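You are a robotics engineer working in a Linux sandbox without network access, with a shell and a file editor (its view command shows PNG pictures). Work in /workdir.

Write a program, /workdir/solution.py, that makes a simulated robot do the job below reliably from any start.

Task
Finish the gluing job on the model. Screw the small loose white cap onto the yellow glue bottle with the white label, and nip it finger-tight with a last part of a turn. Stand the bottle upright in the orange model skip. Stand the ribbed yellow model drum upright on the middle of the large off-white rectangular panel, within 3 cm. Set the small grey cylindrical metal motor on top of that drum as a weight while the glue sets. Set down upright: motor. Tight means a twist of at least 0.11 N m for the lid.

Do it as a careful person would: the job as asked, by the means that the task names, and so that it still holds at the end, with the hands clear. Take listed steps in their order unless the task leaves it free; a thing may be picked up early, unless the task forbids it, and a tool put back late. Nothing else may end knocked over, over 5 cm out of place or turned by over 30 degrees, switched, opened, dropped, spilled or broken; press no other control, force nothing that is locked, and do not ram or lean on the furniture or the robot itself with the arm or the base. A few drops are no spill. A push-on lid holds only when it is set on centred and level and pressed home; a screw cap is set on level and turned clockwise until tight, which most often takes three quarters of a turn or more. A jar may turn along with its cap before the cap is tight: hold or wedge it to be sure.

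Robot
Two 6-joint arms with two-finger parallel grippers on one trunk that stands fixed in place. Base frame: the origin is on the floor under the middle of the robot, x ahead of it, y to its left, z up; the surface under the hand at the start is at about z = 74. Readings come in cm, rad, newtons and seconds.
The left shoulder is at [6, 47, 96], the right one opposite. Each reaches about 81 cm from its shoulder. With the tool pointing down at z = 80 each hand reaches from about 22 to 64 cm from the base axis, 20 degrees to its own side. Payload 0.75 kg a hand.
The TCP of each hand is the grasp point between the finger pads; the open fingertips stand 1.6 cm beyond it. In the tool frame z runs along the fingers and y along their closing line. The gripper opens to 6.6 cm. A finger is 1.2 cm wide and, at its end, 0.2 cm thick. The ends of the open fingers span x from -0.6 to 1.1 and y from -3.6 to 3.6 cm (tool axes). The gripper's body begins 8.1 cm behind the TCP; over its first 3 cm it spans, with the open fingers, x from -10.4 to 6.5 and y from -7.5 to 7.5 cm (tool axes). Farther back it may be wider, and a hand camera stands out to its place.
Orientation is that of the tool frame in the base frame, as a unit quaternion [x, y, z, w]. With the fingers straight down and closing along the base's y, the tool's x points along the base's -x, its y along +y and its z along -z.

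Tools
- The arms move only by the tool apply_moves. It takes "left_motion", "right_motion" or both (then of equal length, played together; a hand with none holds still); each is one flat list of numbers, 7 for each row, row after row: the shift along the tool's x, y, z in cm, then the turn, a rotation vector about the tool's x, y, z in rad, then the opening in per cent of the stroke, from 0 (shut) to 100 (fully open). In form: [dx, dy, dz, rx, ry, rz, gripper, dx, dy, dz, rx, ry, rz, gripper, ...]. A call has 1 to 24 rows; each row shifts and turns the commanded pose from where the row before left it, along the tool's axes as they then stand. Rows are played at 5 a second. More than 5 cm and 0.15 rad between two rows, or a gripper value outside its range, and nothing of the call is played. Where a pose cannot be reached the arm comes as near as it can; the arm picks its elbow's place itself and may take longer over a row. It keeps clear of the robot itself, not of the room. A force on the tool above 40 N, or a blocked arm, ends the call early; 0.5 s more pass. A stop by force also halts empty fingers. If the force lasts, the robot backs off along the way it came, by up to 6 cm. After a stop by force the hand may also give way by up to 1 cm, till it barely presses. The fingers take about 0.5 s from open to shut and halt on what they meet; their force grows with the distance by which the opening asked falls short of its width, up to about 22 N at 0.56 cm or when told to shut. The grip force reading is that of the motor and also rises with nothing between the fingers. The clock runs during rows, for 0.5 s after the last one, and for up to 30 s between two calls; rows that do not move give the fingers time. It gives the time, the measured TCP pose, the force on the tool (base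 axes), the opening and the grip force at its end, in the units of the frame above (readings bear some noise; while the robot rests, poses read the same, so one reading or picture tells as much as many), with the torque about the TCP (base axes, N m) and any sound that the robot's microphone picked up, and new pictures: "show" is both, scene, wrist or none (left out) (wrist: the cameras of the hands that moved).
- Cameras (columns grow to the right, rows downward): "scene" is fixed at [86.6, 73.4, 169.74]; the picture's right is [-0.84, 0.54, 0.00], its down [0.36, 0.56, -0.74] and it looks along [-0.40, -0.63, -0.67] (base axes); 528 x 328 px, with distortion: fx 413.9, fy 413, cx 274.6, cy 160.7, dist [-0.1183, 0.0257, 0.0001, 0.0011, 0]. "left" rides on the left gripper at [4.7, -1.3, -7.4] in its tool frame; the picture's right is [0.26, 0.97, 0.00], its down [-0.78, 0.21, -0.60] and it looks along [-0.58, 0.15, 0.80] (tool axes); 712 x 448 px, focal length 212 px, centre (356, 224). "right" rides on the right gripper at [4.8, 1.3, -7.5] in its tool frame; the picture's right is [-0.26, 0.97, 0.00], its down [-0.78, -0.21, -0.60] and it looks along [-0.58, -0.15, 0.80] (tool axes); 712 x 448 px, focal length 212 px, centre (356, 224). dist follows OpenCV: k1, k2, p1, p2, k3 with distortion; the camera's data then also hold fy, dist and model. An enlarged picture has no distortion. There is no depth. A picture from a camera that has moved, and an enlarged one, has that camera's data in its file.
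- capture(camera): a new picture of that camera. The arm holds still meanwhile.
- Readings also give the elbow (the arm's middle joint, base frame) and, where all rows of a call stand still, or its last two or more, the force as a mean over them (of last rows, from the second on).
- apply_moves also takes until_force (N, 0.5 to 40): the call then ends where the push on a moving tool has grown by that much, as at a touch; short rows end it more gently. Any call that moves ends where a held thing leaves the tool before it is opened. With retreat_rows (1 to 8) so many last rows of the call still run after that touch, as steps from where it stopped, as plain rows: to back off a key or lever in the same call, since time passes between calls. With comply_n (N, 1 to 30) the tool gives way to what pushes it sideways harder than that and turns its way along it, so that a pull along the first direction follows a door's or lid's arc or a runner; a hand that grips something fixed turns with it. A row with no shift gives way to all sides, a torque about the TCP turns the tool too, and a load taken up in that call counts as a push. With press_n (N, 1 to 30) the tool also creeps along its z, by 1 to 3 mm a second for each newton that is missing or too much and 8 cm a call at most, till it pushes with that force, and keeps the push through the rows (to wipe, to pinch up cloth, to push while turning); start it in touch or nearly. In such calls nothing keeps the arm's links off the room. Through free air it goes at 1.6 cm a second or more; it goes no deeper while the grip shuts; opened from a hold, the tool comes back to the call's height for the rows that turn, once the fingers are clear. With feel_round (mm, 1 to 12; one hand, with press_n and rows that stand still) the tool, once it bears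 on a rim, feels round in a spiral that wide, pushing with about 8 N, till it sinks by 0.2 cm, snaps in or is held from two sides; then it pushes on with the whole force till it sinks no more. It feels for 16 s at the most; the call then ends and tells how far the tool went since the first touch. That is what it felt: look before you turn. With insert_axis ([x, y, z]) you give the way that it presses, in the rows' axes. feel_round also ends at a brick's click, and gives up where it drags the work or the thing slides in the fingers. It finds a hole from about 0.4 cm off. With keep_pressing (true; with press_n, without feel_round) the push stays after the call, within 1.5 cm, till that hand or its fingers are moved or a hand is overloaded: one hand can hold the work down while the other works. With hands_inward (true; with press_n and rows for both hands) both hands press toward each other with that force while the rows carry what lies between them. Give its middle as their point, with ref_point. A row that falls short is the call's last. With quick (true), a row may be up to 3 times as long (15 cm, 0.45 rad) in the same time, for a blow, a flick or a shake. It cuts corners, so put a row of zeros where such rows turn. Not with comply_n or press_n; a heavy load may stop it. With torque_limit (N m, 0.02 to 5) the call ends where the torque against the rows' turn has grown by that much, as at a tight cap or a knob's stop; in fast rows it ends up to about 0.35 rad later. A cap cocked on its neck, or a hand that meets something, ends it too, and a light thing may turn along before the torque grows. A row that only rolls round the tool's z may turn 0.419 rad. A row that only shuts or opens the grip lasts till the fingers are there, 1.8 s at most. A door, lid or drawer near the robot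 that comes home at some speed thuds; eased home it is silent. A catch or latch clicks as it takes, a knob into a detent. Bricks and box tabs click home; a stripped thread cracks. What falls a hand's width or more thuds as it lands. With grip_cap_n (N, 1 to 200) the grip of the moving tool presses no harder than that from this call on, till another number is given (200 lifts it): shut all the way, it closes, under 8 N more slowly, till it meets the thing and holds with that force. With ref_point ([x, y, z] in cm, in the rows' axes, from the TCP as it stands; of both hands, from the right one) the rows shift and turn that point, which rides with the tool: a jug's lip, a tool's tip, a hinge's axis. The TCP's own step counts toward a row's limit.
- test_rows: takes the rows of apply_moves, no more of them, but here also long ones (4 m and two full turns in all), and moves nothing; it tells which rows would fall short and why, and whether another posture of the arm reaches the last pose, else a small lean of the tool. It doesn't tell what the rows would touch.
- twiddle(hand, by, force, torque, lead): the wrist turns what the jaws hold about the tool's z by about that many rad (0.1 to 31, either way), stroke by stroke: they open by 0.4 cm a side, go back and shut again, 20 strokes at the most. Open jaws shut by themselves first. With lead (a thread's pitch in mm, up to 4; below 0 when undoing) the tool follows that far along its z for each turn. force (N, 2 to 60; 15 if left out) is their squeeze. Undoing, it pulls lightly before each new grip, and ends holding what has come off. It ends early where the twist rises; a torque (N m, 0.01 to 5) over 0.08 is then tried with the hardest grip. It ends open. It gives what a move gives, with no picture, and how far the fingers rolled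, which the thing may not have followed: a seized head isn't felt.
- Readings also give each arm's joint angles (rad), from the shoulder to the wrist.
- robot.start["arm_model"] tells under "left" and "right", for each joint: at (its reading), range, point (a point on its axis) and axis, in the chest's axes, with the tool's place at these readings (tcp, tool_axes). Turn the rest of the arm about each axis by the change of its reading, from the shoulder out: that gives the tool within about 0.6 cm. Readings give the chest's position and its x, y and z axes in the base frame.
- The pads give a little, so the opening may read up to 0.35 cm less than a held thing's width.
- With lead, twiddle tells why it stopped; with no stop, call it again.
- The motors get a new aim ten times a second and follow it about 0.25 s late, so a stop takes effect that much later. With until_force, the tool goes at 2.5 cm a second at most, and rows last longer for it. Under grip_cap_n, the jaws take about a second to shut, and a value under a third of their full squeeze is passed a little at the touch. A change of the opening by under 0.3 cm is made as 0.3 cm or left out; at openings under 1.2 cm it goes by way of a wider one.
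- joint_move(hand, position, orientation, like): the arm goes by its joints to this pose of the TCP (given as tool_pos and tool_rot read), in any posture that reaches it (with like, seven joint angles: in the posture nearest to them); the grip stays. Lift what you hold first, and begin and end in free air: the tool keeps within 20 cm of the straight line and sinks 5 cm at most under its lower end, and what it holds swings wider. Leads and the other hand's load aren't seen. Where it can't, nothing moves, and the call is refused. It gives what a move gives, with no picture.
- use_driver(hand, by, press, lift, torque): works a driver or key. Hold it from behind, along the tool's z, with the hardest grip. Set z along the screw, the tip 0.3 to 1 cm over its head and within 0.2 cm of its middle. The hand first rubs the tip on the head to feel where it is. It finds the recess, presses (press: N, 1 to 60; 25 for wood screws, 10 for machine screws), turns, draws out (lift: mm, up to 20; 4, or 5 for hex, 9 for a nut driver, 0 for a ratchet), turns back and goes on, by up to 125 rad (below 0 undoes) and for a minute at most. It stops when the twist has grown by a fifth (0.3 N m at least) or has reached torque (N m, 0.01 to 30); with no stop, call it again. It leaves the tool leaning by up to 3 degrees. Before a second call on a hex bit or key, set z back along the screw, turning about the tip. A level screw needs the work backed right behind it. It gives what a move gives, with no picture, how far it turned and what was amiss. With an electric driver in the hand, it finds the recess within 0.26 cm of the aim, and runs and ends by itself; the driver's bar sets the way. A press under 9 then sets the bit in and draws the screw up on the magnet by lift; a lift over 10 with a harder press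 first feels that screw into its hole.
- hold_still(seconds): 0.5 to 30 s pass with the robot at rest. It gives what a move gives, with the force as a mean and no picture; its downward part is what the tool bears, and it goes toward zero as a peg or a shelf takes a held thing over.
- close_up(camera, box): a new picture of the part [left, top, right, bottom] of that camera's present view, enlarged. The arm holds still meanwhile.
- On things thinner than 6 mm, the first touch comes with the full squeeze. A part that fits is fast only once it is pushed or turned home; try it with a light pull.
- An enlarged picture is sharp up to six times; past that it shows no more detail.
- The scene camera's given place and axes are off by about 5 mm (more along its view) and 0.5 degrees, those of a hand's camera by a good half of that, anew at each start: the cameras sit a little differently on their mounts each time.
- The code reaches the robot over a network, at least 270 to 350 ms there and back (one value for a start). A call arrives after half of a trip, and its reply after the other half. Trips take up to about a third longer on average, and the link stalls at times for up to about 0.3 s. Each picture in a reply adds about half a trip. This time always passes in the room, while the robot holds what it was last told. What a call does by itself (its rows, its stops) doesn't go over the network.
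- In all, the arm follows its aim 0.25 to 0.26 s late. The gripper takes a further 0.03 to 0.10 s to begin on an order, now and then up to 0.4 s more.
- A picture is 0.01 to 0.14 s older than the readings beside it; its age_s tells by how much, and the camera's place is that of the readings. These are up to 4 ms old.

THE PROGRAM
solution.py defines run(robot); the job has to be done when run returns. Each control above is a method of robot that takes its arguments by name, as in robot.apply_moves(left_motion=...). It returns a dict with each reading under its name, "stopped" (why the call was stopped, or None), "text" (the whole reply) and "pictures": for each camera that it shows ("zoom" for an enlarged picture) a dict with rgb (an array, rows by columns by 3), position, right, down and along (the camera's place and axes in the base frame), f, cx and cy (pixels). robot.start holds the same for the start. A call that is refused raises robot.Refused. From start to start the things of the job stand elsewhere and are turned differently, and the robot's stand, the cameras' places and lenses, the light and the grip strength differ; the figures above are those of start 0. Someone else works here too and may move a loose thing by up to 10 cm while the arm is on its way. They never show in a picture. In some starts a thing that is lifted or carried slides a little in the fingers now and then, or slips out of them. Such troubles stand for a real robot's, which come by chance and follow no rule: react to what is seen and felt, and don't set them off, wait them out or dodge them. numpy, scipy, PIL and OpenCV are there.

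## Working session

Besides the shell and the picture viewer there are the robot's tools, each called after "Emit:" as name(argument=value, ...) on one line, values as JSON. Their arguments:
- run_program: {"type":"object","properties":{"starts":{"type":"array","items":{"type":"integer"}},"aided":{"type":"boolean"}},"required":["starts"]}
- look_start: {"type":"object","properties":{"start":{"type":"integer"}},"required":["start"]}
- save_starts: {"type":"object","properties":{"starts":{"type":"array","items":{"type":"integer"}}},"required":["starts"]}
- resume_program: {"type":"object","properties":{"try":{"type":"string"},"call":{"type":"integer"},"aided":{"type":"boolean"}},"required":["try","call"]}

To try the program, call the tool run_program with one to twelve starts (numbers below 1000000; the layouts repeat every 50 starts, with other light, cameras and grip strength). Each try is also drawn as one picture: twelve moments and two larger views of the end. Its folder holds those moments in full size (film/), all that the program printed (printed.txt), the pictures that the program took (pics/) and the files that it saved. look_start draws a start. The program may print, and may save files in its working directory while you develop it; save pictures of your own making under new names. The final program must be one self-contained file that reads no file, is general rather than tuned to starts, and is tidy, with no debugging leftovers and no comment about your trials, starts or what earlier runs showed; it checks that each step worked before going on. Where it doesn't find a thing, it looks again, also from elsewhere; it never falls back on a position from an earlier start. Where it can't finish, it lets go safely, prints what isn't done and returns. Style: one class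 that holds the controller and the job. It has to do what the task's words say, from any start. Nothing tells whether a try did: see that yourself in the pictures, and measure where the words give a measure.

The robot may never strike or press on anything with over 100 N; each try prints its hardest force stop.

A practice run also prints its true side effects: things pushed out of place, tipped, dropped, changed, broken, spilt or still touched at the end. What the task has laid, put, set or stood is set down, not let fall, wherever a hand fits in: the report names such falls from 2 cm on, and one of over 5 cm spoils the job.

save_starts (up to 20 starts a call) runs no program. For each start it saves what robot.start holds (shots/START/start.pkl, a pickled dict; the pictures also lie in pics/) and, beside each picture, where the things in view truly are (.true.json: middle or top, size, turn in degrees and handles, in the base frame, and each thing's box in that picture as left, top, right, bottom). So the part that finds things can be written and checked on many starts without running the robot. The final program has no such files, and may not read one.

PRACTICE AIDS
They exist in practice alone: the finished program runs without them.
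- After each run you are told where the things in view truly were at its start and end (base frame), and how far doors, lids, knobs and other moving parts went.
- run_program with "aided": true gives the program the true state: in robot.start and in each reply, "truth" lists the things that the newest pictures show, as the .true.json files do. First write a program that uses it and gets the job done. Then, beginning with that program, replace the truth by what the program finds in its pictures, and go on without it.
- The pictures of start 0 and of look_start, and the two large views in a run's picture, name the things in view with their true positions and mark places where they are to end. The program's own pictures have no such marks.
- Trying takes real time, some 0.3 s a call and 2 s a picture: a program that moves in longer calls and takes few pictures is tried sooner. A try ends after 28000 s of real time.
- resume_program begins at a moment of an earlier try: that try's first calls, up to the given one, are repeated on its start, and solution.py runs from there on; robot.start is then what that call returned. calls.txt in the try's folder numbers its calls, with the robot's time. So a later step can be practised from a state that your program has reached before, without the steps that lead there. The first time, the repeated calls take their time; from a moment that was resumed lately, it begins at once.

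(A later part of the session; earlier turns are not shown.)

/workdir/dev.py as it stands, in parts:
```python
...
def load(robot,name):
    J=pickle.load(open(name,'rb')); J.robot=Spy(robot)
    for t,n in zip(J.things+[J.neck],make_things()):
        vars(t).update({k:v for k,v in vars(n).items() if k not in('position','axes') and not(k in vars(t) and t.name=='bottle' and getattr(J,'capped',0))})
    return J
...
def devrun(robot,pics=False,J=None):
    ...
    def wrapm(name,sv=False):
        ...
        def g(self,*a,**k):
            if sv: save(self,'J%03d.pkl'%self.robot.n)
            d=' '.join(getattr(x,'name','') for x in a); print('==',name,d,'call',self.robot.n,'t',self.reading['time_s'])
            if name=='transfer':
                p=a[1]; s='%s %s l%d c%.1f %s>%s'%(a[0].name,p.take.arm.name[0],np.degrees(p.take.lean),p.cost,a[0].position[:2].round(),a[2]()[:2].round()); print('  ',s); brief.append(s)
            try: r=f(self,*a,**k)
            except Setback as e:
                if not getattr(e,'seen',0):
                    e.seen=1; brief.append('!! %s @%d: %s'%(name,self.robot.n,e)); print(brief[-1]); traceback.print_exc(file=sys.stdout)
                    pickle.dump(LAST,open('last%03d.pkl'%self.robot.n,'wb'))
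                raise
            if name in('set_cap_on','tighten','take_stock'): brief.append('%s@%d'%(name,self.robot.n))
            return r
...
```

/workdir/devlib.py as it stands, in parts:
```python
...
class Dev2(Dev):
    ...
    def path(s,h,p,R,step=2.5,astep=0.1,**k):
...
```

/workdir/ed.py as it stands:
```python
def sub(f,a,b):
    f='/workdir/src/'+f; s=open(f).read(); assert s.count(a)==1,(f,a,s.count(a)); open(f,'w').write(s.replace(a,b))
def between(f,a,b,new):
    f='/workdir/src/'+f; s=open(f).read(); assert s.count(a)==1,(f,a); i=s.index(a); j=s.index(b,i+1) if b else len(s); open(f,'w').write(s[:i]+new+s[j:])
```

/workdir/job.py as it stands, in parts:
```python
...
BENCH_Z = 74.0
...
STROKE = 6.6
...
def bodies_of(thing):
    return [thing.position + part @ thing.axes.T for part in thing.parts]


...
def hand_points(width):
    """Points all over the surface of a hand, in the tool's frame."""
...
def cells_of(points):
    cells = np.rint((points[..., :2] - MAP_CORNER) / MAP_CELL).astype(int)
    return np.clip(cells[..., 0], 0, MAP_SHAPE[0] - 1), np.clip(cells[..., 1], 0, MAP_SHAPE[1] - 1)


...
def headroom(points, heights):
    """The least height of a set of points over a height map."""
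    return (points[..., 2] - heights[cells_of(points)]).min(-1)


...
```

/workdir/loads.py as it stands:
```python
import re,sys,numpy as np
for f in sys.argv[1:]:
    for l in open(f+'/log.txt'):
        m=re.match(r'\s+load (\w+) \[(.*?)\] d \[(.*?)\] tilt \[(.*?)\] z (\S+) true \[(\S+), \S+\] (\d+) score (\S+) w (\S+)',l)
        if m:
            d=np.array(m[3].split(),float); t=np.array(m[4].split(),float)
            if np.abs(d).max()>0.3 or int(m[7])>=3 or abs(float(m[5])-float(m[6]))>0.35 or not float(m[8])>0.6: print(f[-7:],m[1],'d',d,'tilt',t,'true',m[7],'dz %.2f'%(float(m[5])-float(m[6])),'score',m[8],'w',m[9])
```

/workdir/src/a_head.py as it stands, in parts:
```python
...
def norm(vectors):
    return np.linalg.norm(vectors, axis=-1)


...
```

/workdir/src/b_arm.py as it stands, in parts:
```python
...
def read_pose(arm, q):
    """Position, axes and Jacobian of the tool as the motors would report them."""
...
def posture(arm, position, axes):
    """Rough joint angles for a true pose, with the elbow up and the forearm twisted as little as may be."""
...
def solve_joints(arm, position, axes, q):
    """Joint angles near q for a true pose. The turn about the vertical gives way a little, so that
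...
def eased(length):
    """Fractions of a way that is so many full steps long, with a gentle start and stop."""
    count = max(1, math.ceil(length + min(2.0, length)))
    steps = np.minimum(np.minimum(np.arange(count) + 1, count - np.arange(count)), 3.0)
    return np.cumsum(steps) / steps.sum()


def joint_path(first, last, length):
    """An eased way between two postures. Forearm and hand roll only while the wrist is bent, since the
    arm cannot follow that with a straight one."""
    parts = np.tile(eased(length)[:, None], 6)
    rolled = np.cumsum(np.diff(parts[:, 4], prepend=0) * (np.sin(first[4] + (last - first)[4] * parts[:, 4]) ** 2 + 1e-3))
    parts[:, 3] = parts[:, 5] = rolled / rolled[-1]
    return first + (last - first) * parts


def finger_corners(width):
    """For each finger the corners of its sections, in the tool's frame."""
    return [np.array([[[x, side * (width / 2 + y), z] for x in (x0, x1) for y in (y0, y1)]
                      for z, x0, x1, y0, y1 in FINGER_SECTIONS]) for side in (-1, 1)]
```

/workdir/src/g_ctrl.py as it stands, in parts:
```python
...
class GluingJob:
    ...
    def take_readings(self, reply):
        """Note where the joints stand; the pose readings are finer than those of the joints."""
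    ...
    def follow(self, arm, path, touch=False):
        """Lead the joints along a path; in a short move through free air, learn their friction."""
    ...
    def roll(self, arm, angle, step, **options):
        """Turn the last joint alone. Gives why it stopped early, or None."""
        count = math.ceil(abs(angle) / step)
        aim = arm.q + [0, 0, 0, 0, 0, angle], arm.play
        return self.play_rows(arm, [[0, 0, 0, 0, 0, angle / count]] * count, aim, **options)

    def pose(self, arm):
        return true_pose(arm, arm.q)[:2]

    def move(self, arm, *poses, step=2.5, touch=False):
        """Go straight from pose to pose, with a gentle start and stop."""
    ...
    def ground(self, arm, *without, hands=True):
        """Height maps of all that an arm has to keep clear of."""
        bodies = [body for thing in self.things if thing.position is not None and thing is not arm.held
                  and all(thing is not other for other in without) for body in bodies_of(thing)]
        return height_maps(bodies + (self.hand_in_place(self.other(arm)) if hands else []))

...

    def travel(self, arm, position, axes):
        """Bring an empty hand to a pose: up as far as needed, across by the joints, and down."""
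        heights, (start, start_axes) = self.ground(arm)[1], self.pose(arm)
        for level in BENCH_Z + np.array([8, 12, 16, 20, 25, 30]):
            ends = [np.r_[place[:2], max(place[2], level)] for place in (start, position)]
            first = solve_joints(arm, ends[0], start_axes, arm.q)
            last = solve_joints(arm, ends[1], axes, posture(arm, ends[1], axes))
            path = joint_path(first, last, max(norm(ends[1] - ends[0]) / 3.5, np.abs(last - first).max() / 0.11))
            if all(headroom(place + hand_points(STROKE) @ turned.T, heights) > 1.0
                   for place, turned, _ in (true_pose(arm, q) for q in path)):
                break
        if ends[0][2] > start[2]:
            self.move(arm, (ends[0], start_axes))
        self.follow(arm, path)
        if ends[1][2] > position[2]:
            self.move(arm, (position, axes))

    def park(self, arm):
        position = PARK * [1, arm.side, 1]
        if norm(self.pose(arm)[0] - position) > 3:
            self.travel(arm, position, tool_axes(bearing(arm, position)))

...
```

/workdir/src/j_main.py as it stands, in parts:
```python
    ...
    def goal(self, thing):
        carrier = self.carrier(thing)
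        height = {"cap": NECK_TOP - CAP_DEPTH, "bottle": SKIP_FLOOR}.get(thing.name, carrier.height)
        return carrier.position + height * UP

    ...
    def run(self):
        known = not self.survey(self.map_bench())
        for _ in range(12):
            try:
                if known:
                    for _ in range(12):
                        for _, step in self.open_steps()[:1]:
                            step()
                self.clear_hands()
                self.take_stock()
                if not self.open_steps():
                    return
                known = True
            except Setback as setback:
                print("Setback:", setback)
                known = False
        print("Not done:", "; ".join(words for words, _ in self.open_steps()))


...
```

```bash
cd /workdir && sed -n '/== set_cap_on/,$p' runs/030_start8/log.txt | cut -c1-200 | tail -40; python3 - <<'E'
import sys; sys.path.insert(0,'/workdir')
from dev import *
J=pickle.load(open('runs/030_start8/crash.pkl','rb')); print(J.left.q,J.right.q,J.left.play*100,J.right.play*100); print(J.reading['text'])
E
```

```text
  look 25 call 99 left [37.94 13.92 85.78] shift [ 0.   -0.01 -0.08] 0.1deg
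    load cap [0.26 0.01 1.63] d [-0.01  0.    0.01] tilt [-0.16 -0.08] z 84.14 true [83.8, 85.4] 1 score 0.93 w 2.01 kept 0.93
    seen bottle [38.03 13.83 74.  ] d [ 0.01 -0.01] true [38.1, 13.2, 78.9]
      truth 100 lid [37.9, 13.1, 84.6] > [38.4, 13.1, 83.6] tilt 0
      call 100 apply_moves STOP stopped in row 3 (left hand): it sank and bears again, or is held from two sides; the commanded pose is now the measured one []
== tighten  call 100 t 182.8
    roll 1.20  T -0.01 q6 1.37 grip 24.5 tip [-0.03  0.3   8.72]
Traceback (most recent call last):
  File "/workdir/dev.py", line 118, in devrun
    try: J.run() if J.bench_map is None else J.work()
         ~~~~~^^
  File "/workdir/job.py", line 1391, in run
    step()
    ~~~~^^
  File "/workdir/dev.py", line 100, in g
    try: r=f(self,*a,**k)
           ~^^^^^^^^^^^^^
  File "/workdir/job.py", line 1317, in cap_bottle
    self.tighten(grasp)
    ~~~~~~~~~~~~^^^^^^^
  File "/workdir/dev.py", line 100, in g
    try: r=f(self,*a,**k)
           ~^^^^^^^^^^^^^
  File "/workdir/job.py", line 1275, in tighten
    self.relax(arm)
    ~~~~~~~~~~^^^^^
  File "/workdir/job.py", line 776, in relax
    self.play_rows(arm, [row, row], (arm.q, play))
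    ~~~~~~~~~~~~~~^^^^^^^^^^^^^^^^^^^^^^^^^^^^^^^^
  File "/workdir/job.py", line 750, in play_rows
    reply = self.robot.apply_moves(**{arm.name + "_motion": motion}, **options)
  File "/workdir/dev.py", line 21, in g
    r=f(**k); s.n+=1; s.keep(r); s.last=r
Refused: row 1 steps farther than a row can; nothing moved
saved crash.pkl at call 107
[ 0.83  0.51  1.59 -0.03  1.    1.37] [ 1.08  1.    1.43 -0.01 -0.65  0.05] [  0.47   1.53   0.96   0.65  -0.04 239.6 ] [-0.71  0.63  0.79 -0.09 -0.67 -0.58]
time_s: 195.5
left_tool_pos: [37.67, 12.75, 84.22]
left_tool_rot: [-0.26, 0.965, -0.015, 0.02]
left_contact_force: [5.1, -2.0, 2.1]
left_wrist_torque: [0.25, -0.12, -0.01]
left_grip_width: 2.01
left_grip_force: 24.5
left_joint angles: [0.834, 0.51, 0.0, 1.59, -0.026, 0.995, 1.374]
left_elbow: [19.3, 32.31, 119.31]
right_tool_pos: [37.54, 12.7, 80.08]
right_tool_rot: [-0.389, 0.674, 0.337, 0.529]
right_contact_force: [-2.9, 0.8, -1.3]
right_wrist_torque: [0.36, 0.0, -0.03]
right_grip_width: 3.91
right_grip_force: 23.9
right_joint angles: [1.084, 1.004, 0.0, 1.429, -0.01, -0.649, 0.049]
right_elbow: [19.4, -21.81, 107.12]
left joints allow a turn about the tool's z of: [4.363, -1.571]
chest position: [-0.01, -0.01, 96.0]
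chest axes: [[1.0, 0.0, 0.0], [0.0, 1.0, 0.0], [0.0, 0.0, 1.0]]
```

```bash
cd /workdir && python3 - <<'E'
from ed import *
sub('g_ctrl.py','aim = arm.q + [0, 0, 0, 0, 0, angle], arm.play','aim = arm.q + [0, 0, 0, 0, 0, angle * np.sign(arm.axes[5] @ arm.tcp_axes[:, 2])], arm.play')
between('b_arm.py','def joint_path(','def finger_corners(','''def joint_path(arm, first, last):
    """An eased, straight way between two postures."""
    distance = norm(read_pose(arm, last)[0] - read_pose(arm, first)[0])
    return first + (last - first) * eased(max(distance / 3.5, np.abs(last - first).max() / 0.11))[:, None]


''')
between('g_ctrl.py','    def travel(','    def park(','''    def sweep(self, arm, goal):
        """Go straight to a posture. Rows cannot lead the wrist through its straight position, so that
        stretch is left to the robot's own joint move."""
        start, bends = arm.q, np.clip([arm.q[4], goal[4]], -0.25, 0.25)
        if bends[0] != bends[1]:
            enter, leave = (start + (goal - start) * (bend - start[4]) / (goal[4] - start[4]) for bend in bends)
            self.follow(arm, joint_path(arm, start, enter))
            position, axes, _ = read_pose(arm, leave)
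            reply = self.robot.joint_move(hand=arm.name, position=position.tolist(), like=np.insert(leave, 2, 0).tolist(),
                                          orientation=Rotation.from_matrix(axes).as_quat().tolist())
            arm.q, arm.play = leave, np.zeros(6)
            self.take_readings(reply)
        self.follow(arm, joint_path(arm, arm.q, goal))

    def travel(self, arm, position, axes):
        """Bring an empty hand to a pose: up as far as needed, across by the joints, and down."""
        heights, (start, start_axes) = self.ground(arm)[1], self.pose(arm)
        for level in BENCH_Z + np.array([8, 12, 16, 20, 25, 30]):
            ends = [np.r_[place[:2], max(place[2], level)] for place in (start, position)]
            first = solve_joints(arm, ends[0], start_axes, arm.q)
            last = solve_joints(arm, ends[1], axes, posture(arm, ends[1], axes))
            if all(headroom(place + hand_points(STROKE) @ turned.T, heights) > 1.0
                   for place, turned, _ in (true_pose(arm, q) for q in joint_path(arm, first, last))):
                break
        if ends[0][2] > start[2]:
            self.move(arm, (ends[0], start_axes))
        self.sweep(arm, last)
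        if ends[1][2] > position[2]:
            self.move(arm, (position, axes))

''')
sub('j_main.py','except Setback as setback:','except (Setback, self.robot.Refused) as setback:')
s=open('dev.py').read()
s=s.replace("except Setback as e:\n                if not getattr","except (Setback,self.robot.Refused) as e:\n                if not getattr")
open('dev.py','w').write(s)
E
sh build.sh; cat > solution.py <<'E'
import sys; sys.path.insert(0,'/workdir')
from dev import *
def run(robot): devrun(robot)
E
python3 -c "import job"; python3 loads.py runs/030_start* | cut -c1-150 | head -40
```

```text
start10 bottle d [0. 0. 0.] tilt [0.02 0.38] true 1 dz 0.11 score 0.53 w 3.8
start11 motor d [0. 0. 0.] tilt [-0.36  0.01] true 0 dz 0.08 score 0.47 w 3.6
start12 bottle d [0. 0. 0.] tilt [ 0.26 -0.24] true 0 dz 0.06 score 0.48 w 3.88
start13 bottle d [0. 0. 0.] tilt [ 0.13 -0.11] true 0 dz 0.18 score 0.44 w 3.9
_start5 bottle d [ 0.23 -0.01  1.22] tilt [ 0.77 -1.16] true 0 dz 0.42 score 1.00 w 3.81
_start5 bottle d [ 0.   -0.01  0.11] tilt [-0.37  0.77] true 2 dz 0.39 score 1.00 w 3.81
_start5 bottle d [-0.   -0.    0.05] tilt [0.25 0.29] true 1 dz 0.38 score 0.90 w 3.81
_start5 bottle d [-0.02 -0.02  0.01] tilt [-0.01  0.11] true 1 dz 0.36 score 0.93 w 3.81
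_start5 motor d [0. 0. 0.] tilt [-0.76 -0.01] true 1 dz 0.14 score 0.55 w 3.55
_start5 motor d [0. 0. 0.] tilt [-0.36  0.31] true 1 dz 0.24 score 0.50 w 3.55
_start5 motor d [0. 0. 0.] tilt [0.11 0.02] true 0 dz 0.23 score 0.57 w 3.55
_start8 cap d [0. 0. 0.] tilt [-0.01  0.48] true 1 dz 0.40 score 0.76 w 2.01
_start8 cap d [-0.01  0.01 -0.  ] tilt [0.05 0.04] true 1 dz 0.40 score 1.00 w 2.01
_start9 cap d [ 0. -0. -0.] tilt [-0.28  0.47] true 1 dz 0.36 score 0.96 w 2.06
_start9 cap d [ 0.   -0.   -0.02] tilt [-0.26  0.16] true 1 dz 0.38 score 0.83 w 2.06
_start9 cap d [0. 0. 0.] tilt [ 0.26 -0.34] true 1 dz 0.35 score 0.74 w 2.06
_start9 bottle d [-0.01 -0.    0.  ] tilt [0.03 0.12] true 1 dz 0.36 score 0.90 w 3.91
_start9 bottle d [0. 0. 0.] tilt [0.01 0.23] true 1 dz 0.29 score 0.54 w 3.91
_start9 drum d [ 0.01 -0.   -0.15] tilt [-0.7   0.28] true 2 dz 0.36 score 0.97 w 4.1
```

Emit:
run_program(starts=[8,14,15,16,17,18,19,20], aided=true)

```text
start 8: the program ran to its end; ended at 467 s after 282 calls; force stops 0; side effects: none; picture: runs/032_start8/film.png
truly, at the start (base frame, cm): glue bottle middle [44.9, -1.9, 78.9], turned -149.0 degrees; model skip middle [63.0, -14.5, 76.3], turned 0.0 degrees; yellow model drum middle [52.0, -15.7, 77.1], turned 133.0 degrees; spare floor panel middle [49.1, 19.9, 74.4], turned -82.0 degrees; drive motor middle [36.9, -3.7, 76.8], turned 177.0 degrees; lid middle [54.0, 7.0, 74.8], turned -90.0 degrees
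truly, at the end (base frame, cm): glue bottle middle [63.8, -14.4, 79.3], turned -177.0 degrees; model skip middle [63.0, -14.5, 76.3], turned 0.0 degrees; yellow model drum middle [47.3, 15.1, 77.9], turned 170.0 degrees; spare floor panel middle [47.2, 15.1, 74.4], turned -81.0 degrees; drive motor middle [47.4, 15.1, 83.9], turned -162.0 degrees; near cab door middle [32.5, -69.5, 89.9], turned to 0.0 degrees (shut 0.0, open 80.0); far cab door middle [49.9, -69.5, 89.9], turned to 0.0 degrees (shut 0.0, open 80.0); truck front wheels middle [41.2, -71.5, 78.3], turned to -0.0 degrees (shut 0.0, open 360.0); model truck middle [41.2, -90.7, 88.5], turned -90.0 degrees; stray screw middle [56.4, 39.3, 74.2], turned -111.0 degrees
truly, parts that move: near cab door turns from 0 (shut) to 80 (open) degrees: 0 at the start, 0 to 0 on the way, 0 at the end; far cab door turns from 0 (shut) to 80 (open) degrees: 0 at the start, 0 to 0 on the way, 0 at the end; truck front wheels turns from 0 (shut) to 360 (open) degrees: -0 at the start, -0 to -0 on the way, -0 at the end
bottle l l20 c1.1 [45. -2.]>[38. 14.] | cap l l20 c1.4 [54.  7.]>[38. 26.] | !! pick_up @89: the panel has been moved | take_stock@103 | set_cap_on@136 | tighten@170 | bottle r l35 c2.1 [38. 14.]>[ 63. -14.] | drum r l20 c1.0 [ 52. -16.]>[40.  4.] | drum l l0 c0.0 [40.  4.]>[47. 16.] | motor l l10 c0.5 [37. -3.]>[47. 16.] | take_stock@282
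open: []

start 14: the program ran to its end; ended at 469 s after 286 calls; force stops 0; side effects: none; picture: runs/032_start14/film.png
truly, at the start (base frame, cm): glue bottle middle [52.9, -19.4, 78.9], turned 22.0 degrees; model skip middle [63.0, -24.5, 76.3], turned 0.0 degrees; yellow model drum middle [41.1, -31.5, 77.1], turned 58.0 degrees; spare floor panel middle [47.5, 11.1, 74.4], turned -4.0 degrees; drive motor middle [44.3, -4.2, 76.8], turned 130.0 degrees; lid middle [54.0, -3.0, 74.8], turned -90.0 degrees; paint brush middle [71.4, 4.1, 74.5], turned 5.0 degrees
truly, at the end (base frame, cm): glue bottle middle [63.1, -24.4, 79.3], turned 13.0 degrees; model skip middle [63.0, -24.5, 76.3], turned 0.0 degrees; yellow model drum middle [47.5, 11.0, 77.9], turned 107.0 degrees; spare floor panel middle [47.5, 11.1, 74.4], turned -4.0 degrees; drive motor middle [47.4, 11.0, 83.9], turned 161.0 degrees; near cab door middle [32.5, -79.5, 89.9], turned to 0.0 degrees (shut 0.0, open 80.0); stray screw middle [56.4, 29.3, 74.2], turned -111.0 degrees
truly, parts that move: near cab door turns from 0 (shut) to 80 (open) degrees: 0 at the start, 0 to 0 on the way, 0 at the end
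bottle r l0 c0.0 [ 52. -19.]>[ 36. -10.] | cap r l20 c2.0 [54. -3.]>[ 44. -18.] | !! hold_bottle @76: the motor has been moved | take_stock@83 | set_cap_on@111 | tighten@148 | bottle r l20 c1.1 [ 36. -10.]>[ 63. -24.] | drum r l0 c0.4 [ 41. -31.]>[36.  2.] | drum l l0 c0.0 [36.  2.]>[47. 12.] | motor r l10 c0.5 [ 48. -10.]>[36.  2.] | motor l l0 c0.0 [36.  2.]>[47. 12.] | take_stock@286
open: []

start 15: the program ran to its end; ended at 1100 s after 578 calls; force stops 0; side effects: motor tipped; picture: runs/032_start15/film.png
truly, at the start (base frame, cm): glue bottle middle [51.0, -7.8, 78.9], turned -103.0 degrees; model skip middle [63.0, -14.5, 76.3], turned 0.0 degrees; yellow model drum middle [54.8, 1.3, 77.1], turned -25.0 degrees; spare floor panel middle [48.6, 30.9, 74.4], turned 18.0 degrees; drive motor middle [44.3, -6.7, 76.8], turned -115.0 degrees; lid middle [54.0, 7.0, 74.8], turned -90.0 degrees; paint brush middle [71.4, 14.1, 74.5], turned 5.0 degrees; paint stirrer middle [74.1, 18.4, 74.4], turned -10.0 degrees; yellow duster middle [72.3, 0.6, 74.0], its own corners [[62.3, 11.0, 74.1], [61.7, -8.8, 74.1], [81.6, -9.4, 74.2], [82.2, 10.3, 74.1]], 100% lying open
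truly, at the end (base frame, cm): glue bottle middle [63.4, -14.7, 79.3], turned -107.0 degrees; model skip middle [63.0, -14.5, 76.3], turned 0.0 degrees; yellow model drum middle [48.9, 32.6, 77.9], turned -6.0 degrees; spare floor panel middle [48.6, 30.9, 74.4], turned 18.0 degrees; drive motor middle [52.6, 18.8, 75.9], turned 16.0 degrees; near cab door middle [32.5, -69.5, 89.9], turned to 0.0 degrees (shut 0.0, open 80.0); far cab door middle [49.9, -69.5, 89.9], turned to 0.0 degrees (shut 0.0, open 80.0); stray screw middle [56.4, 39.3, 74.2], turned -111.0 degrees; truck front wheels middle [41.2, -71.5, 78.3], turned to -0.0 degrees (shut 0.0, open 360.0); model truck middle [41.2, -90.7, 88.5], turned -90.0 degrees
truly, parts that move: near cab door turns from 0 (shut) to 80 (open) degrees: 0 at the start, 0 to 0 on the way, 0 at the end; far cab door turns from 0 (shut) to 80 (open) degrees: 0 at the start, 0 to 0 on the way, 0 at the end; truck front wheels turns from 0 (shut) to 360 (open) degrees: -0 at the start, -0 to -0 on the way, -0 at the end; drill switch turns from 0 (shut) to 24 (open) degrees: -0 at the start, -0 to -0 on the way, -0 at the end
bottle r l10 c0.8 [51. -8.]>[36.  2.] | cap l l20 c1.2 [54.  6.]>[44. 10.] | set_cap_on@99 | tighten@125 | bottle r l28 c1.5 [36.  2.]>[ 63. -15.] | drum l l28 c2.1 [55.  1.]>[49. 30.] | motor l l28 c1.6 [44. -7.]>[49. 30.] | !! carry @199: the motor has slipped out of the fingers | !! take_stock @238: not found: motor | !! take_stock @272: not found: motor | !! take_stock @306: not found: motor | !! take_stock @340: not found: motor | !! take_stock @374: not found: motor | !! take_stock @408: not found: motor | !! take_stock @442: not found: motor | !! take_stock @476: not found: motor | !! take_stock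 @510: not found: motor | !! take_stock @544: not found: motor | !! take_stock @578: not found: motor
open: ['stand the motor on the drum']

start 16: the program ran to its end; ended at 191 s after 104 calls; force stops 0; side effects: none; picture: runs/032_start16/film.png
truly, at the start (base frame, cm): glue bottle middle [48.1, 1.8, 78.9], turned 157.0 degrees; model skip middle [50.5, -10.0, 76.3], turned -77.0 degrees; yellow model drum middle [33.9, -14.2, 77.1], turned -34.0 degrees; spare floor panel middle [37.9, 27.0, 74.4], turned 5.0 degrees; drive motor middle [40.9, -1.3, 76.8], turned 149.0 degrees; lid middle [49.0, 7.0, 74.8], turned -90.0 degrees; paint brush middle [66.4, 14.1, 74.5], turned 5.0 degrees; yellow duster middle [67.3, 0.6, 74.0], its own corners [[57.3, 11.0, 74.1], [56.7, -8.8, 74.1], [76.6, -9.4, 74.2], [77.2, 10.3, 74.1]], 100% lying open; paint stirrer middle [69.1, 18.4, 74.4], turned -10.0 degrees
truly, at the end (base frame, cm): glue bottle middle [34.5, -6.3, 78.9], turned 142.0 degrees; model skip middle [50.5, -10.0, 76.3], turned -77.0 degrees; yellow model drum middle [33.9, -14.2, 77.1], turned -34.0 degrees; spare floor panel middle [37.9, 27.0, 74.4], turned 5.0 degrees; drive motor middle [40.9, -1.3, 76.8], turned 149.0 degrees; near cab door middle [27.5, -69.5, 89.9], turned to 0.0 degrees (shut 0.0, open 80.0); far cab door middle [44.9, -69.5, 89.9], turned to 0.0 degrees (shut 0.0, open 80.0); stray screw middle [51.4, 39.3, 74.2], turned -111.0 degrees; truck front wheels middle [36.2, -71.5, 78.3], turned to -0.0 degrees (shut 0.0, open 360.0); model truck middle [36.2, -90.7, 88.5], turned -90.0 degrees; spare wheel middle [57.0, -39.5, 75.1], turned -90.0 degrees; loading ramp middle [57.0, 52.7, 74.6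], turned -90.0 degrees; stray screw middle [53.0, 20.5, 74.2], turned -35.0 degrees; green battery middle [58.0, -50.0, 75.0], turned -86.0 degrees
truly, parts that move: far cab door turns from 0 (shut) to 80 (open) degrees: 0 at the start, 0 to 0 on the way, 0 at the end; truck front wheels turns from 0 (shut) to 360 (open) degrees: -0 at the start, -0 to -0 on the way, -0 at the end; near cab door turns from 0 (shut) to 80 (open) degrees: 0 at the start, 0 to 0 on the way, 0 at the end
!! cap_bottle @22: there is no room to cap the bottle | take_stock@42 | bottle l l20 c1.0 [48.  2.]>[34. -6.] | cap r l42 c2.7 [ 72. -24.]>[ 40. -22.] | !! pick_up @72: the cap has been moved | take_stock@80 | !! cap_bottle @80: there is no room to cap the bottle | take_stock@86 | !! cap_bottle @86: there is no room to cap the bottle | take_stock@92 | !! cap_bottle @92: there is no room to cap the bottle | take_stock@98 | !! cap_bottle @98: there is no room to cap the bottle | take_stock@104
open: ['screw the cap on', 'stand the bottle on the skip', 'stand the drum on the panel', 'stand the motor on the drum']

start 17: the program ran to its end; ended at 358 s after 219 calls; force stops 0; side effects: none; picture: runs/032_start17/film.png
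truly, at the start (base frame, cm): glue bottle middle [45.9, -2.5, 78.9], turned 87.0 degrees; model skip middle [63.0, -24.5, 76.3], turned 0.0 degrees; yellow model drum middle [41.8, -19.2, 77.1], turned 127.0 degrees; spare floor panel middle [41.6, 14.3, 74.4], turned -25.0 degrees; drive motor middle [33.4, -13.3, 76.8], turned 163.0 degrees; lid middle [54.0, -3.0, 74.8], turned -90.0 degrees; paint brush middle [71.4, 4.1, 74.5], turned 5.0 degrees
truly, at the end (base frame, cm): glue bottle middle [62.8, -24.5, 79.3], turned 60.0 degrees; model skip middle [63.0, -24.5, 76.3], turned 0.0 degrees; yellow model drum middle [41.8, 14.4, 77.9], turned 149.0 degrees; spare floor panel middle [41.6, 14.3, 74.4], turned -25.0 degrees; drive motor middle [41.6, 14.5, 83.9], turned -176.0 degrees; near cab door middle [32.5, -79.5, 89.9], turned to 0.0 degrees (shut 0.0, open 80.0); stray screw middle [56.4, 29.3, 74.2], turned -111.0 degrees
truly, parts that move: near cab door turns from 0 (shut) to 80 (open) degrees: 0 at the start, 0 to 0 on the way, 0 at the end
bottle r l10 c0.5 [46. -3.]>[38. -2.] | cap r l20 c2.0 [54. -3.]>[ 48. -10.] | set_cap_on@94 | tighten@124 | bottle r l10 c0.9 [38. -2.]>[ 63. -25.] | drum r l42 c2.3 [ 42. -19.]>[42. 14.] | motor l l28 c1.6 [ 34. -14.]>[42. 14.] | take_stock@219
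open: []

start 18: the program ran to its end; ended at 452 s after 262 calls; force stops 0; side effects: none; picture: runs/032_start18/film.png
truly, at the start (base frame, cm): glue bottle middle [48.2, -18.9, 78.9], turned -65.0 degrees; model skip middle [58.0, -19.5, 76.3], turned 0.0 degrees; yellow model drum middle [33.5, -24.1, 77.1], turned 10.0 degrees; spare floor panel middle [32.0, 17.0, 74.4], turned -91.0 degrees; drive motor middle [49.5, -6.8, 76.8], turned -67.0 degrees; spare wheel middle [57.0, -44.5, 75.1], turned -90.0 degrees; lid middle [49.0, 2.0, 74.8], turned -90.0 degrees; model timber middle [63.5, -33.8, 74.7], turned -85.0 degrees; green battery middle [58.0, -55.0, 75.0], turned -86.0 degrees; model timber middle [65.0, -36.0, 74.7], turned -86.0 degrees; far cab door middle [44.9, -74.5, 89.9], turned to 0.0 degrees (shut 0.0, open 80.0); model timber middle [66.0, -27.5, 74.7], turned -104.0 degrees; model pallet middle [67.5, -45.5, 74.5], turned -99.0 degrees; near cab door middle [27.5, -74.5, 89.9], turned to 0.0 degrees (shut 0.0, open 80.0)
truly, at the end (base frame, cm): glue bottle middle [57.7, -19.5, 79.3], turned -55.0 degrees; model skip middle [58.0, -19.5, 76.3], turned 0.0 degrees; yellow model drum middle [32.3, 16.8, 77.9], turned 43.0 degrees; spare floor panel middle [32.0, 17.0, 74.4], turned -91.0 degrees; drive motor middle [32.2, 16.7, 83.9], turned -72.0 degrees; near cab door middle [27.5, -74.5, 89.9], turned to 0.0 degrees (shut 0.0, open 80.0); stray screw middle [51.4, 34.3, 74.2], turned -111.0 degrees; far cab door middle [44.9, -74.5, 89.9], turned to 0.0 degrees (shut 0.0, open 80.0); spare wheel middle [57.0, -44.5, 75.1], turned -90.0 degrees; loading ramp middle [57.0, 47.7, 74.6], turned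 -90.0 degrees; lid middle [57.7, -19.5, 83.7], turned -171.0 degrees; truck front wheels middle [36.2, -76.5, 78.3], turned to -0.0 degrees (shut 0.0, open 360.0); model truck middle [36.2, -95.7, 88.5], turned -90.0 degrees
truly, parts that move: far cab door turns from 0 (shut) to 80 (open) degrees: 0 at the start, 0 to 0 on the way, 0 at the end; near cab door turns from 0 (shut) to 80 (open) degrees: 0 at the start, 0 to 0 on the way, 0 at the end; truck front wheels turns from 0 (shut) to 360 (open) degrees: -0 at the start, -0 to -0 on the way, -0 at the end
bottle r l0 c0.1 [ 48. -19.]>[40. -6.] | cap l l35 c2.1 [49.  2.]>[ 32. -14.] | set_cap_on@104 | tighten@136 | bottle r l10 c0.5 [40. -6.]>[ 58. -19.] | drum r l0 c0.0 [ 33. -24.]>[32.  0.] | drum l l0 c0.0 [32.  0.]>[32. 17.] | motor r l35 c2.5 [49. -6.]>[32. 18.] | !! pick_up @224: the motor is not where it was | take_stock@232 | motor l l28 c1.5 [49.  0.]>[32. 18.] | take_stock@262
open: []

start 19: the program ran to its end; ended at 782 s after 442 calls; force stops 0; side effects: none; picture: runs/032_start19/film.png
truly, at the start (base frame, cm): glue bottle middle [41.1, -1.5, 78.9], turned 161.0 degrees; model skip middle [51.7, -11.7, 76.3], turned 96.0 degrees; yellow model drum middle [31.1, -6.3, 77.1], turned -159.0 degrees; spare floor panel middle [39.1, 28.6, 74.4], turned -25.0 degrees; drive motor middle [28.3, 13.4, 76.8], turned 136.0 degrees; lid middle [49.0, 7.0, 74.8], turned -90.0 degrees; model timber middle [66.0, -22.5, 74.7], turned -104.0 degrees; model timber middle [63.5, -28.8, 74.7], turned -85.0 degrees; paint brush middle [66.4, 14.1, 74.5], turned 5.0 degrees; cup of nuts middle [70.5, -13.5, 77.0], turned -90.0 degrees; yellow duster middle [67.3, 0.6, 74.0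], its own corners [[57.3, 11.0, 74.1], [56.7, -8.8, 74.1], [76.6, -9.4, 74.2], [77.2, 10.3, 74.1]], 100% lying open; spare wheel middle [57.0, -39.5, 75.1], turned -90.0 degrees; model timber middle [65.0, -31.0, 74.7], turned -86.0 degrees; paint stirrer middle [69.1, 18.4, 74.4], turned -10.0 degrees
truly, at the end (base frame, cm): glue bottle middle [51.8, -11.8, 79.3], turned 139.0 degrees; model skip middle [51.7, -11.7, 76.3], turned 96.0 degrees; yellow model drum middle [39.8, 17.7, 77.1], turned -51.0 degrees; spare floor panel middle [39.1, 28.6, 74.4], turned -25.0 degrees; drive motor middle [28.3, 13.4, 76.8], turned 136.0 degrees; near cab door middle [27.5, -69.5, 89.9], turned to 0.0 degrees (shut 0.0, open 80.0); stray screw middle [51.4, 39.3, 74.2], turned -111.0 degrees; far cab door middle [44.9, -69.5, 89.9], turned to 0.0 degrees (shut 0.0, open 80.0); truck front wheels middle [36.2, -71.5, 78.3], turned to -0.0 degrees (shut 0.0, open 360.0); model truck middle [36.2, -90.7, 88.5], turned -90.0 degrees; stray screw middle [54.1, -33.1, 74.2], turned 20.0 degrees; spare wheel middle [57.0, -39.5, 75.1], turned -90.0 degrees; lid middle [51.8, -11.8, 83.7], turned 74.0 degrees; stray screw middle [53.0, 20.5, 74.2], turned -35.0 degrees; loading ramp middle [57.0, 52.7, 74.6], turned -90.0 degrees; green battery middle [58.0, -50.0, 75.0], turned -86.0 degrees
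truly, parts that move: far cab door turns from 0 (shut) to 80 (open) degrees: 0 at the start, 0 to 0 on the way, 0 at the end; truck front wheels turns from 0 (shut) to 360 (open) degrees: -0 at the start, -0 to -0 on the way, -0 at the end; near cab door turns from 0 (shut) to 80 (open) degrees: 0 at the start, 0 to 0 on the way, 0 at the end
bottle l l10 c0.8 [42. -1.]>[42. 16.] | cap l l10 c1.2 [49.  7.]>[52. 24.] | set_cap_on@99 | tighten@128 | bottle l l0 c0.0 [42. 16.]>[36.  4.] | bottle r l10 c0.5 [36.  4.]>[ 52. -12.] | drum l l10 c0.5 [32. -6.]>[39. 29.] | !! carry @206: the panel is not where it was | take_stock@239 | drum l l0 c0.0 [40. 18.]>[39. 29.] | !! pick_up @241: the drum has been moved | take_stock@262 | drum l l0 c0.5 [32. 17.]>[39. 29.] | !! carry @275: the panel is not where it was | take_stock@307 | drum l l0 c0.0 [40. 18.]>[39. 29.] | !! carry @321: the panel is not where it was | take_stock@353 | drum l l0 c0.0 [40. 18.]>[39. 29.] | !! carry @366: the panel is not where it was | take_stock@398 | drum l l0 c0.0 [40. 18.]>[39. 29.] | !! carry @410: the panel is not where it was | take_stock@442
open: ['stand the drum on the panel', 'stand the motor on the drum']

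start 20: the program ran to its end; ended at 336 s after 196 calls; force stops 0; side effects: none; picture: runs/032_start20/film.png
truly, at the start (base frame, cm): glue bottle middle [31.0, -14.0, 78.9], turned -82.0 degrees; model skip middle [53.0, -24.5, 76.3], turned 0.0 degrees; yellow model drum middle [42.3, -17.2, 77.1], turned -128.0 degrees; spare floor panel middle [28.3, 12.4, 74.4], turned 11.0 degrees; drive motor middle [30.9, -5.6, 76.8], turned -28.0 degrees; lid middle [44.0, -3.0, 74.8], turned -90.0 degrees
truly, at the end (base frame, cm): glue bottle middle [52.7, -24.4, 79.3], turned -112.0 degrees; model skip middle [53.0, -24.5, 76.3], turned 0.0 degrees; yellow model drum middle [28.6, 12.3, 77.9], turned -99.0 degrees; spare floor panel middle [28.3, 12.4, 74.4], turned 11.0 degrees; drive motor middle [28.6, 12.3, 83.9], turned -21.0 degrees; stray screw middle [46.4, 29.3, 74.2], turned -111.0 degrees; lid middle [52.7, -24.4, 83.7], turned -126.0 degrees; loading ramp middle [52.0, 42.7, 74.6], turned -90.0 degrees; spare wheel middle [52.0, -49.5, 75.1], turned -90.0 degrees; near cab door middle [22.5, -79.5, 89.9], turned to 0.0 degrees (shut 0.0, open 80.0); model timber middle [58.5, -38.8, 74.7], turned -85.0 degrees; far cab door middle [39.9, -79.5, 89.9], turned to 0.0 degrees (shut 0.0, open 80.0); green battery middle [53.0, -60.0, 75.0], turned -86.0 degrees
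truly, parts that move: near cab door turns from 0 (shut) to 80 (open) degrees: 0 at the start, 0 to 0 on the way, 0 at the end; far cab door turns from 0 (shut) to 80 (open) degrees: 0 at the start, 0 to 0 on the way, 0 at the end
bottle r l0 c0.0 [ 32. -14.]>[32.  2.] | set_cap_on@76 | tighten@105 | bottle r l0 c0.0 [32.  2.]>[ 53. -24.] | drum r l20 c1.2 [ 43. -17.]>[29. 12.] | motor l l10 c0.5 [32. -6.]>[29. 12.] | take_stock@196
open: []
```

```bash
cd /workdir && grep -v "^  File\|^    [a-z]*[ .(]\|~~" runs/032_start16/log.txt | cut -c1-200 | head -40; cat > t18.py <<'E'
from dev import *
J=pickle.load(open(sys.argv[1],'rb'))
for t in J.things: print(t.name,t.position)
print(len(J.spots))
im=np.dstack([(J.bench_map[0]*100+128).clip(0,255).astype(np.uint8)]*3).copy()
for s in J.spots: i,j=cells_of(s); cv2.circle(im,(int(j),int(i)),3,(0,200,0),-1)
for t in J.things:
    if t.position is not None:
        for b in bodies_of(t): cv2.polylines(im,[cv2.convexHull(np.stack(cells_of(b)[::-1],1).astype(np.int32))],True,(255,0,255),2)
cv2.imwrite('v/a.png',im)
E
python3 t18.py runs/032_start16/J022.pkl
```

```text
saved J022.pkl at call 22
== cap_bottle  call 22 t 35.2
!! cap_bottle @22: there is no room to cap the bottle
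Traceback (most recent call last):
job.Setback: there is no room to cap the bottle
Setback: there is no room to cap the bottle
saved J022.pkl at call 22
== clear_hands  call 22 t 35.2
saved J022.pkl at call 22
== take_stock  call 22 t 35.2
  look 1 call 30 left [ 26.78   9.19 100.96] shift [-0.17  0.06  0.01] 0.1deg
  look 2 call 32 left [ 36.14  24.11 102.17] shift [0.09 0.2  0.03] 0.1deg
  look 3 call 34 left [ 44.05  10.85 101.81] shift [ 0.01 -0.21 -0.01] 0.2deg
  look 4 call 37 right [ 27.06  -8.95 101.04] shift [-0.11  0.06  0.05] 0.2deg
  look 5 call 39 right [ 36.08 -23.97 102.28] shift [ 0.03 -0.11 -0.09] 0.1deg
  look 6 call 41 right [ 43.98 -11.29 101.65] shift [0.05 0.07 0.06] 0.1deg
saved J042.pkl at call 42
== cap_bottle  call 42 t 90.6
== transfer bottle   call 42 t 90.6
   bottle l l20 c1.0 [48.  2.]>[34. -6.]
== pick_up bottle  call 42 t 90.6
  look 7 call 44 left [47.77  2.38 86.69] shift [ 0.04  0.   -0.03] 0.1deg
  look 8 call 48 left [47.69  1.95 81.16] shift [-0.02  0.06 -0.05] 0.1deg
  look 9 call 55 left [47.69  2.19 81.96] shift [-0.01 -0.03  0.07] 0.2deg
== carry   call 55 t 115.3
  look 10 call 57 left [36.92  5.84 82.08] shift [-0.06  0.06 -0.1 ] 0.2deg
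  look 11 call 59 left [32.49 -4.37 80.98] shift [-0.04 -0.14  0.05] 0.2deg
  look 12 call 61 left [33.89 -5.8  81.64] shift [0.03 0.03 0.03] 0.1deg
== set_down   call 61 t 124.9
  look 13 call 63 left [33.96 -5.85 80.77] shift [-0.01  0.01 -0.04] 0.0deg
  look 14 call 68 left [33.95 -5.82 88.54] shift [ 0.01 -0.02  0.1 ] 0.1deg
saved J068.pkl at call 68
== cap_bottle  call 68 t 134.5
== transfer cap   call 68 t 134.5
   cap r l42 c2.7 [ 72. -24.]>[ 40. -22.]
== pick_up cap  call 69 t 144.6
  look 15 call 72 right [ 71.65 -23.86  80.24] REG FAILED
!! pick_up @72: the cap has been moved
Traceback (most recent call last):
panel [37.73 27.33 74.  ]
skip [ 50.26 -10.12  74.  ]
drum [ 33.6  -14.06  74.  ]
bottle [47.87  2.   74.  ]
motor [40.64 -1.13 74.  ]
cap [70.81 14.73 74.  ]
240
```

View /workdir/v/a.png

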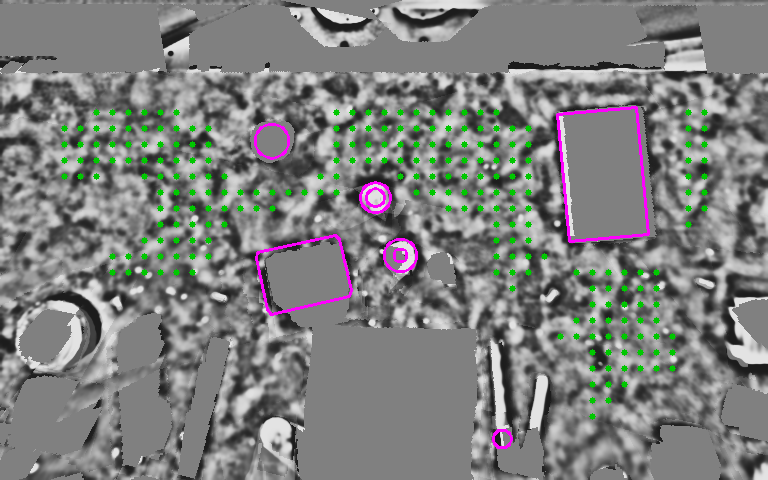

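View /workdir/runs/032_start16/film.png

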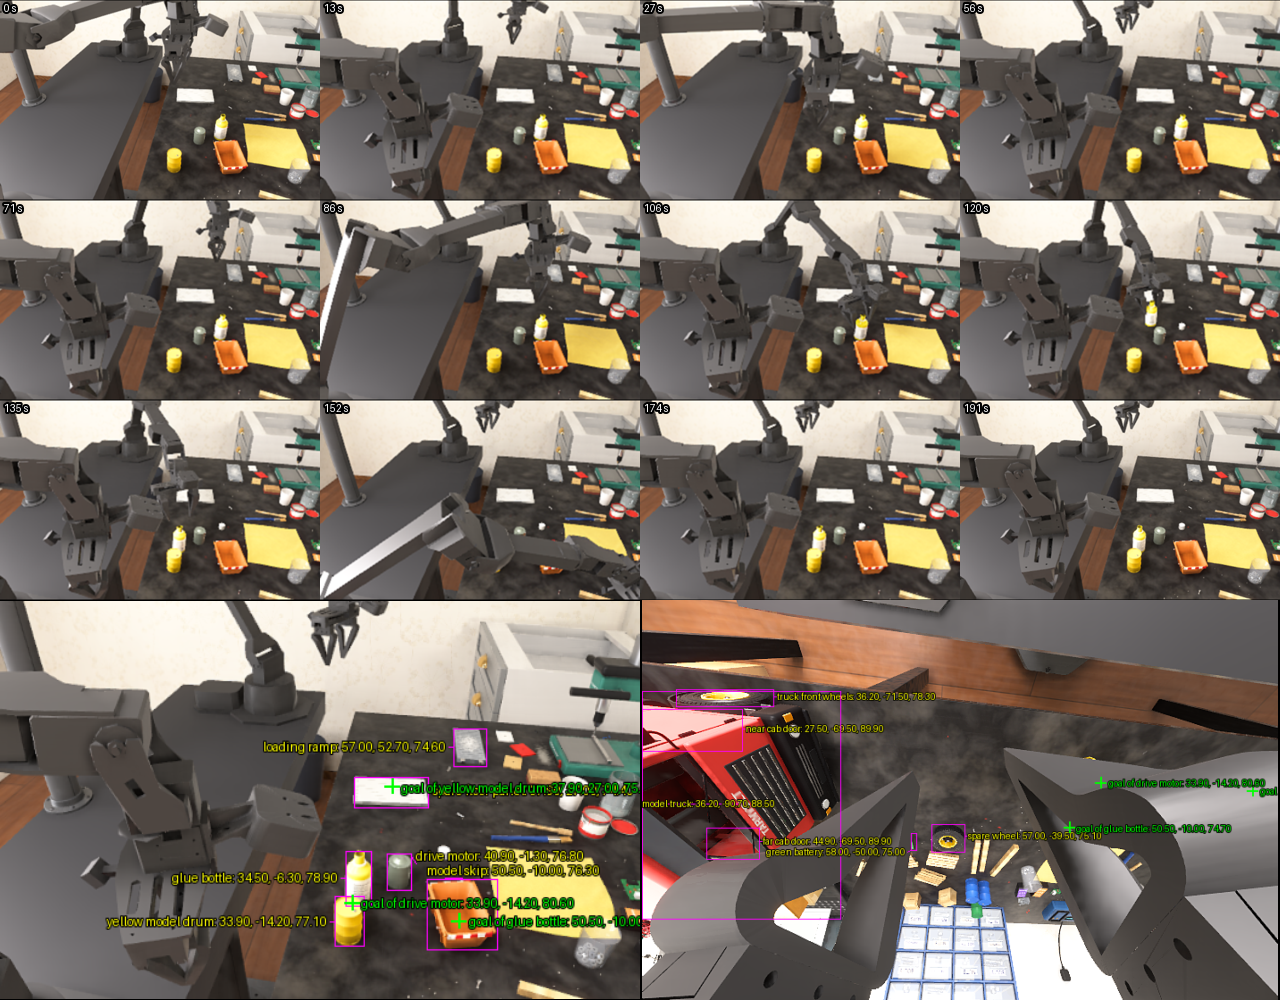

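```bash
cd /workdir && ls runs/032_start16/pics | head -40 | tr '\n' ' '; cat runs/032_start16/pics/022_zoom.json; cat runs/032_start16/pics/005_left.json; sed -n 1,24p runs/032_start16/calls.txt | tr '\n' ';'; cat colstat.py | head -20
```

```text
000_left.json 000_left.png 000_right.json 000_right.png 000_scene.json 000_scene.png 005_left.json 005_left.png 008_left.json 008_left.png 010_left.json 010_left.png 014_right.json 014_right.png 017_right.json 017_right.png 019_right.json 019_right.png 022_zoom.json 022_zoom.png 023_zoom.json 023_zoom.png 024_zoom.json 024_zoom.png 025_zoom.json 025_zoom.png 026_zoom.json 026_zoom.png 027_zoom.json 027_zoom.png 028_zoom.json 028_zoom.png 030_zoom.json 030_zoom.png 031_zoom.json 031_zoom.png 032_zoom.json 032_zoom.png 033_zoom.json 033_zoom.png {"position": [38.88, -63.73, 132.64], "right": [0.9879, 0.1549, 0.0], "down": [0.0862, -0.5496, -0.8309], "along": [-0.1287, 0.8209, -0.5563], "f": 791.6, "cx": 284.7, "cy": -16.7, "age_s": 0.028}{"position": [22.24, 7.52, 108.84], "right": [-0.247, 0.9688, 0.0202], "down": [0.7805, 0.1866, 0.5967], "along": [0.5743, 0.1632, -0.8022], "f": 212.1, "cx": 356.0, "cy": 224.0, "age_s": 0.03}1 3.0 s apply_moves;2 6.5 s apply_moves;3 9.8 s apply_moves;4 10.1 s capture;5 12.8 s apply_moves;6 13.1 s capture;7 16.0 s apply_moves;8 16.3 s capture;9 21.0 s apply_moves;10 24.3 s apply_moves;11 24.6 s capture;12 27.1 s apply_moves;13 27.4 s capture;14 30.5 s apply_moves;15 30.8 s capture;16 35.2 s apply_moves;17 35.6 s close_up;18 36.2 s close_up;19 36.7 s close_up;20 37.2 s close_up;21 37.8 s close_up;22 38.3 s close_up;23 56.4 s close_up;24 56.9 s close_up;import pickle,json,numpy as np,cv2
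from ortho import proj
np.set_printoptions(precision=2,suppress=True,linewidth=200)
def truth(s):
    T={}
    for c in ['scene','left','right']:
        for t in json.load(open(f'shots/{s}/pics/000_{c}.true.json'))['things']: T.setdefault(t['name'],t)
    return T
if __name__=='__main__':
  tiles=[]
  for s in range(40):
    d=pickle.load(open(f'shots/{s}/start.pkl','rb')); c=d['pictures']['scene']; T=truth(s)
    g=np.array([[x,y,74] for x in range(32,52) for y in range(-30,30)],float); u=proj(c,g).round().astype(int); ok=(u>=0).all(1)&(u<[528,328]).all(1)
    b=np.median(c['rgb'][u[ok,1],u[ok,0]],0)
    row=[]
    for n in ['drive motor','lid','glue bottle','yellow model drum']:
        u=proj(c,np.array(T[n]['centre'])); row.append(cv2.getRectSubPix(c['rgb'][:,:,::-1].copy(),(32,48),tuple(map(float,u))))
    tiles.append(cv2.resize(np.hstack(row),None,fx=2.4,fy=2.4,interpolation=cv2.INTER_CUBIC))
    print(s,b,b/b.mean(),end=' | ' if s%3<2 else '\n')
  cv2.imwrite('v/m.png',np.vstack([np.hstack(tiles[i:i+5]) for i in range(0,40,5)]))
```

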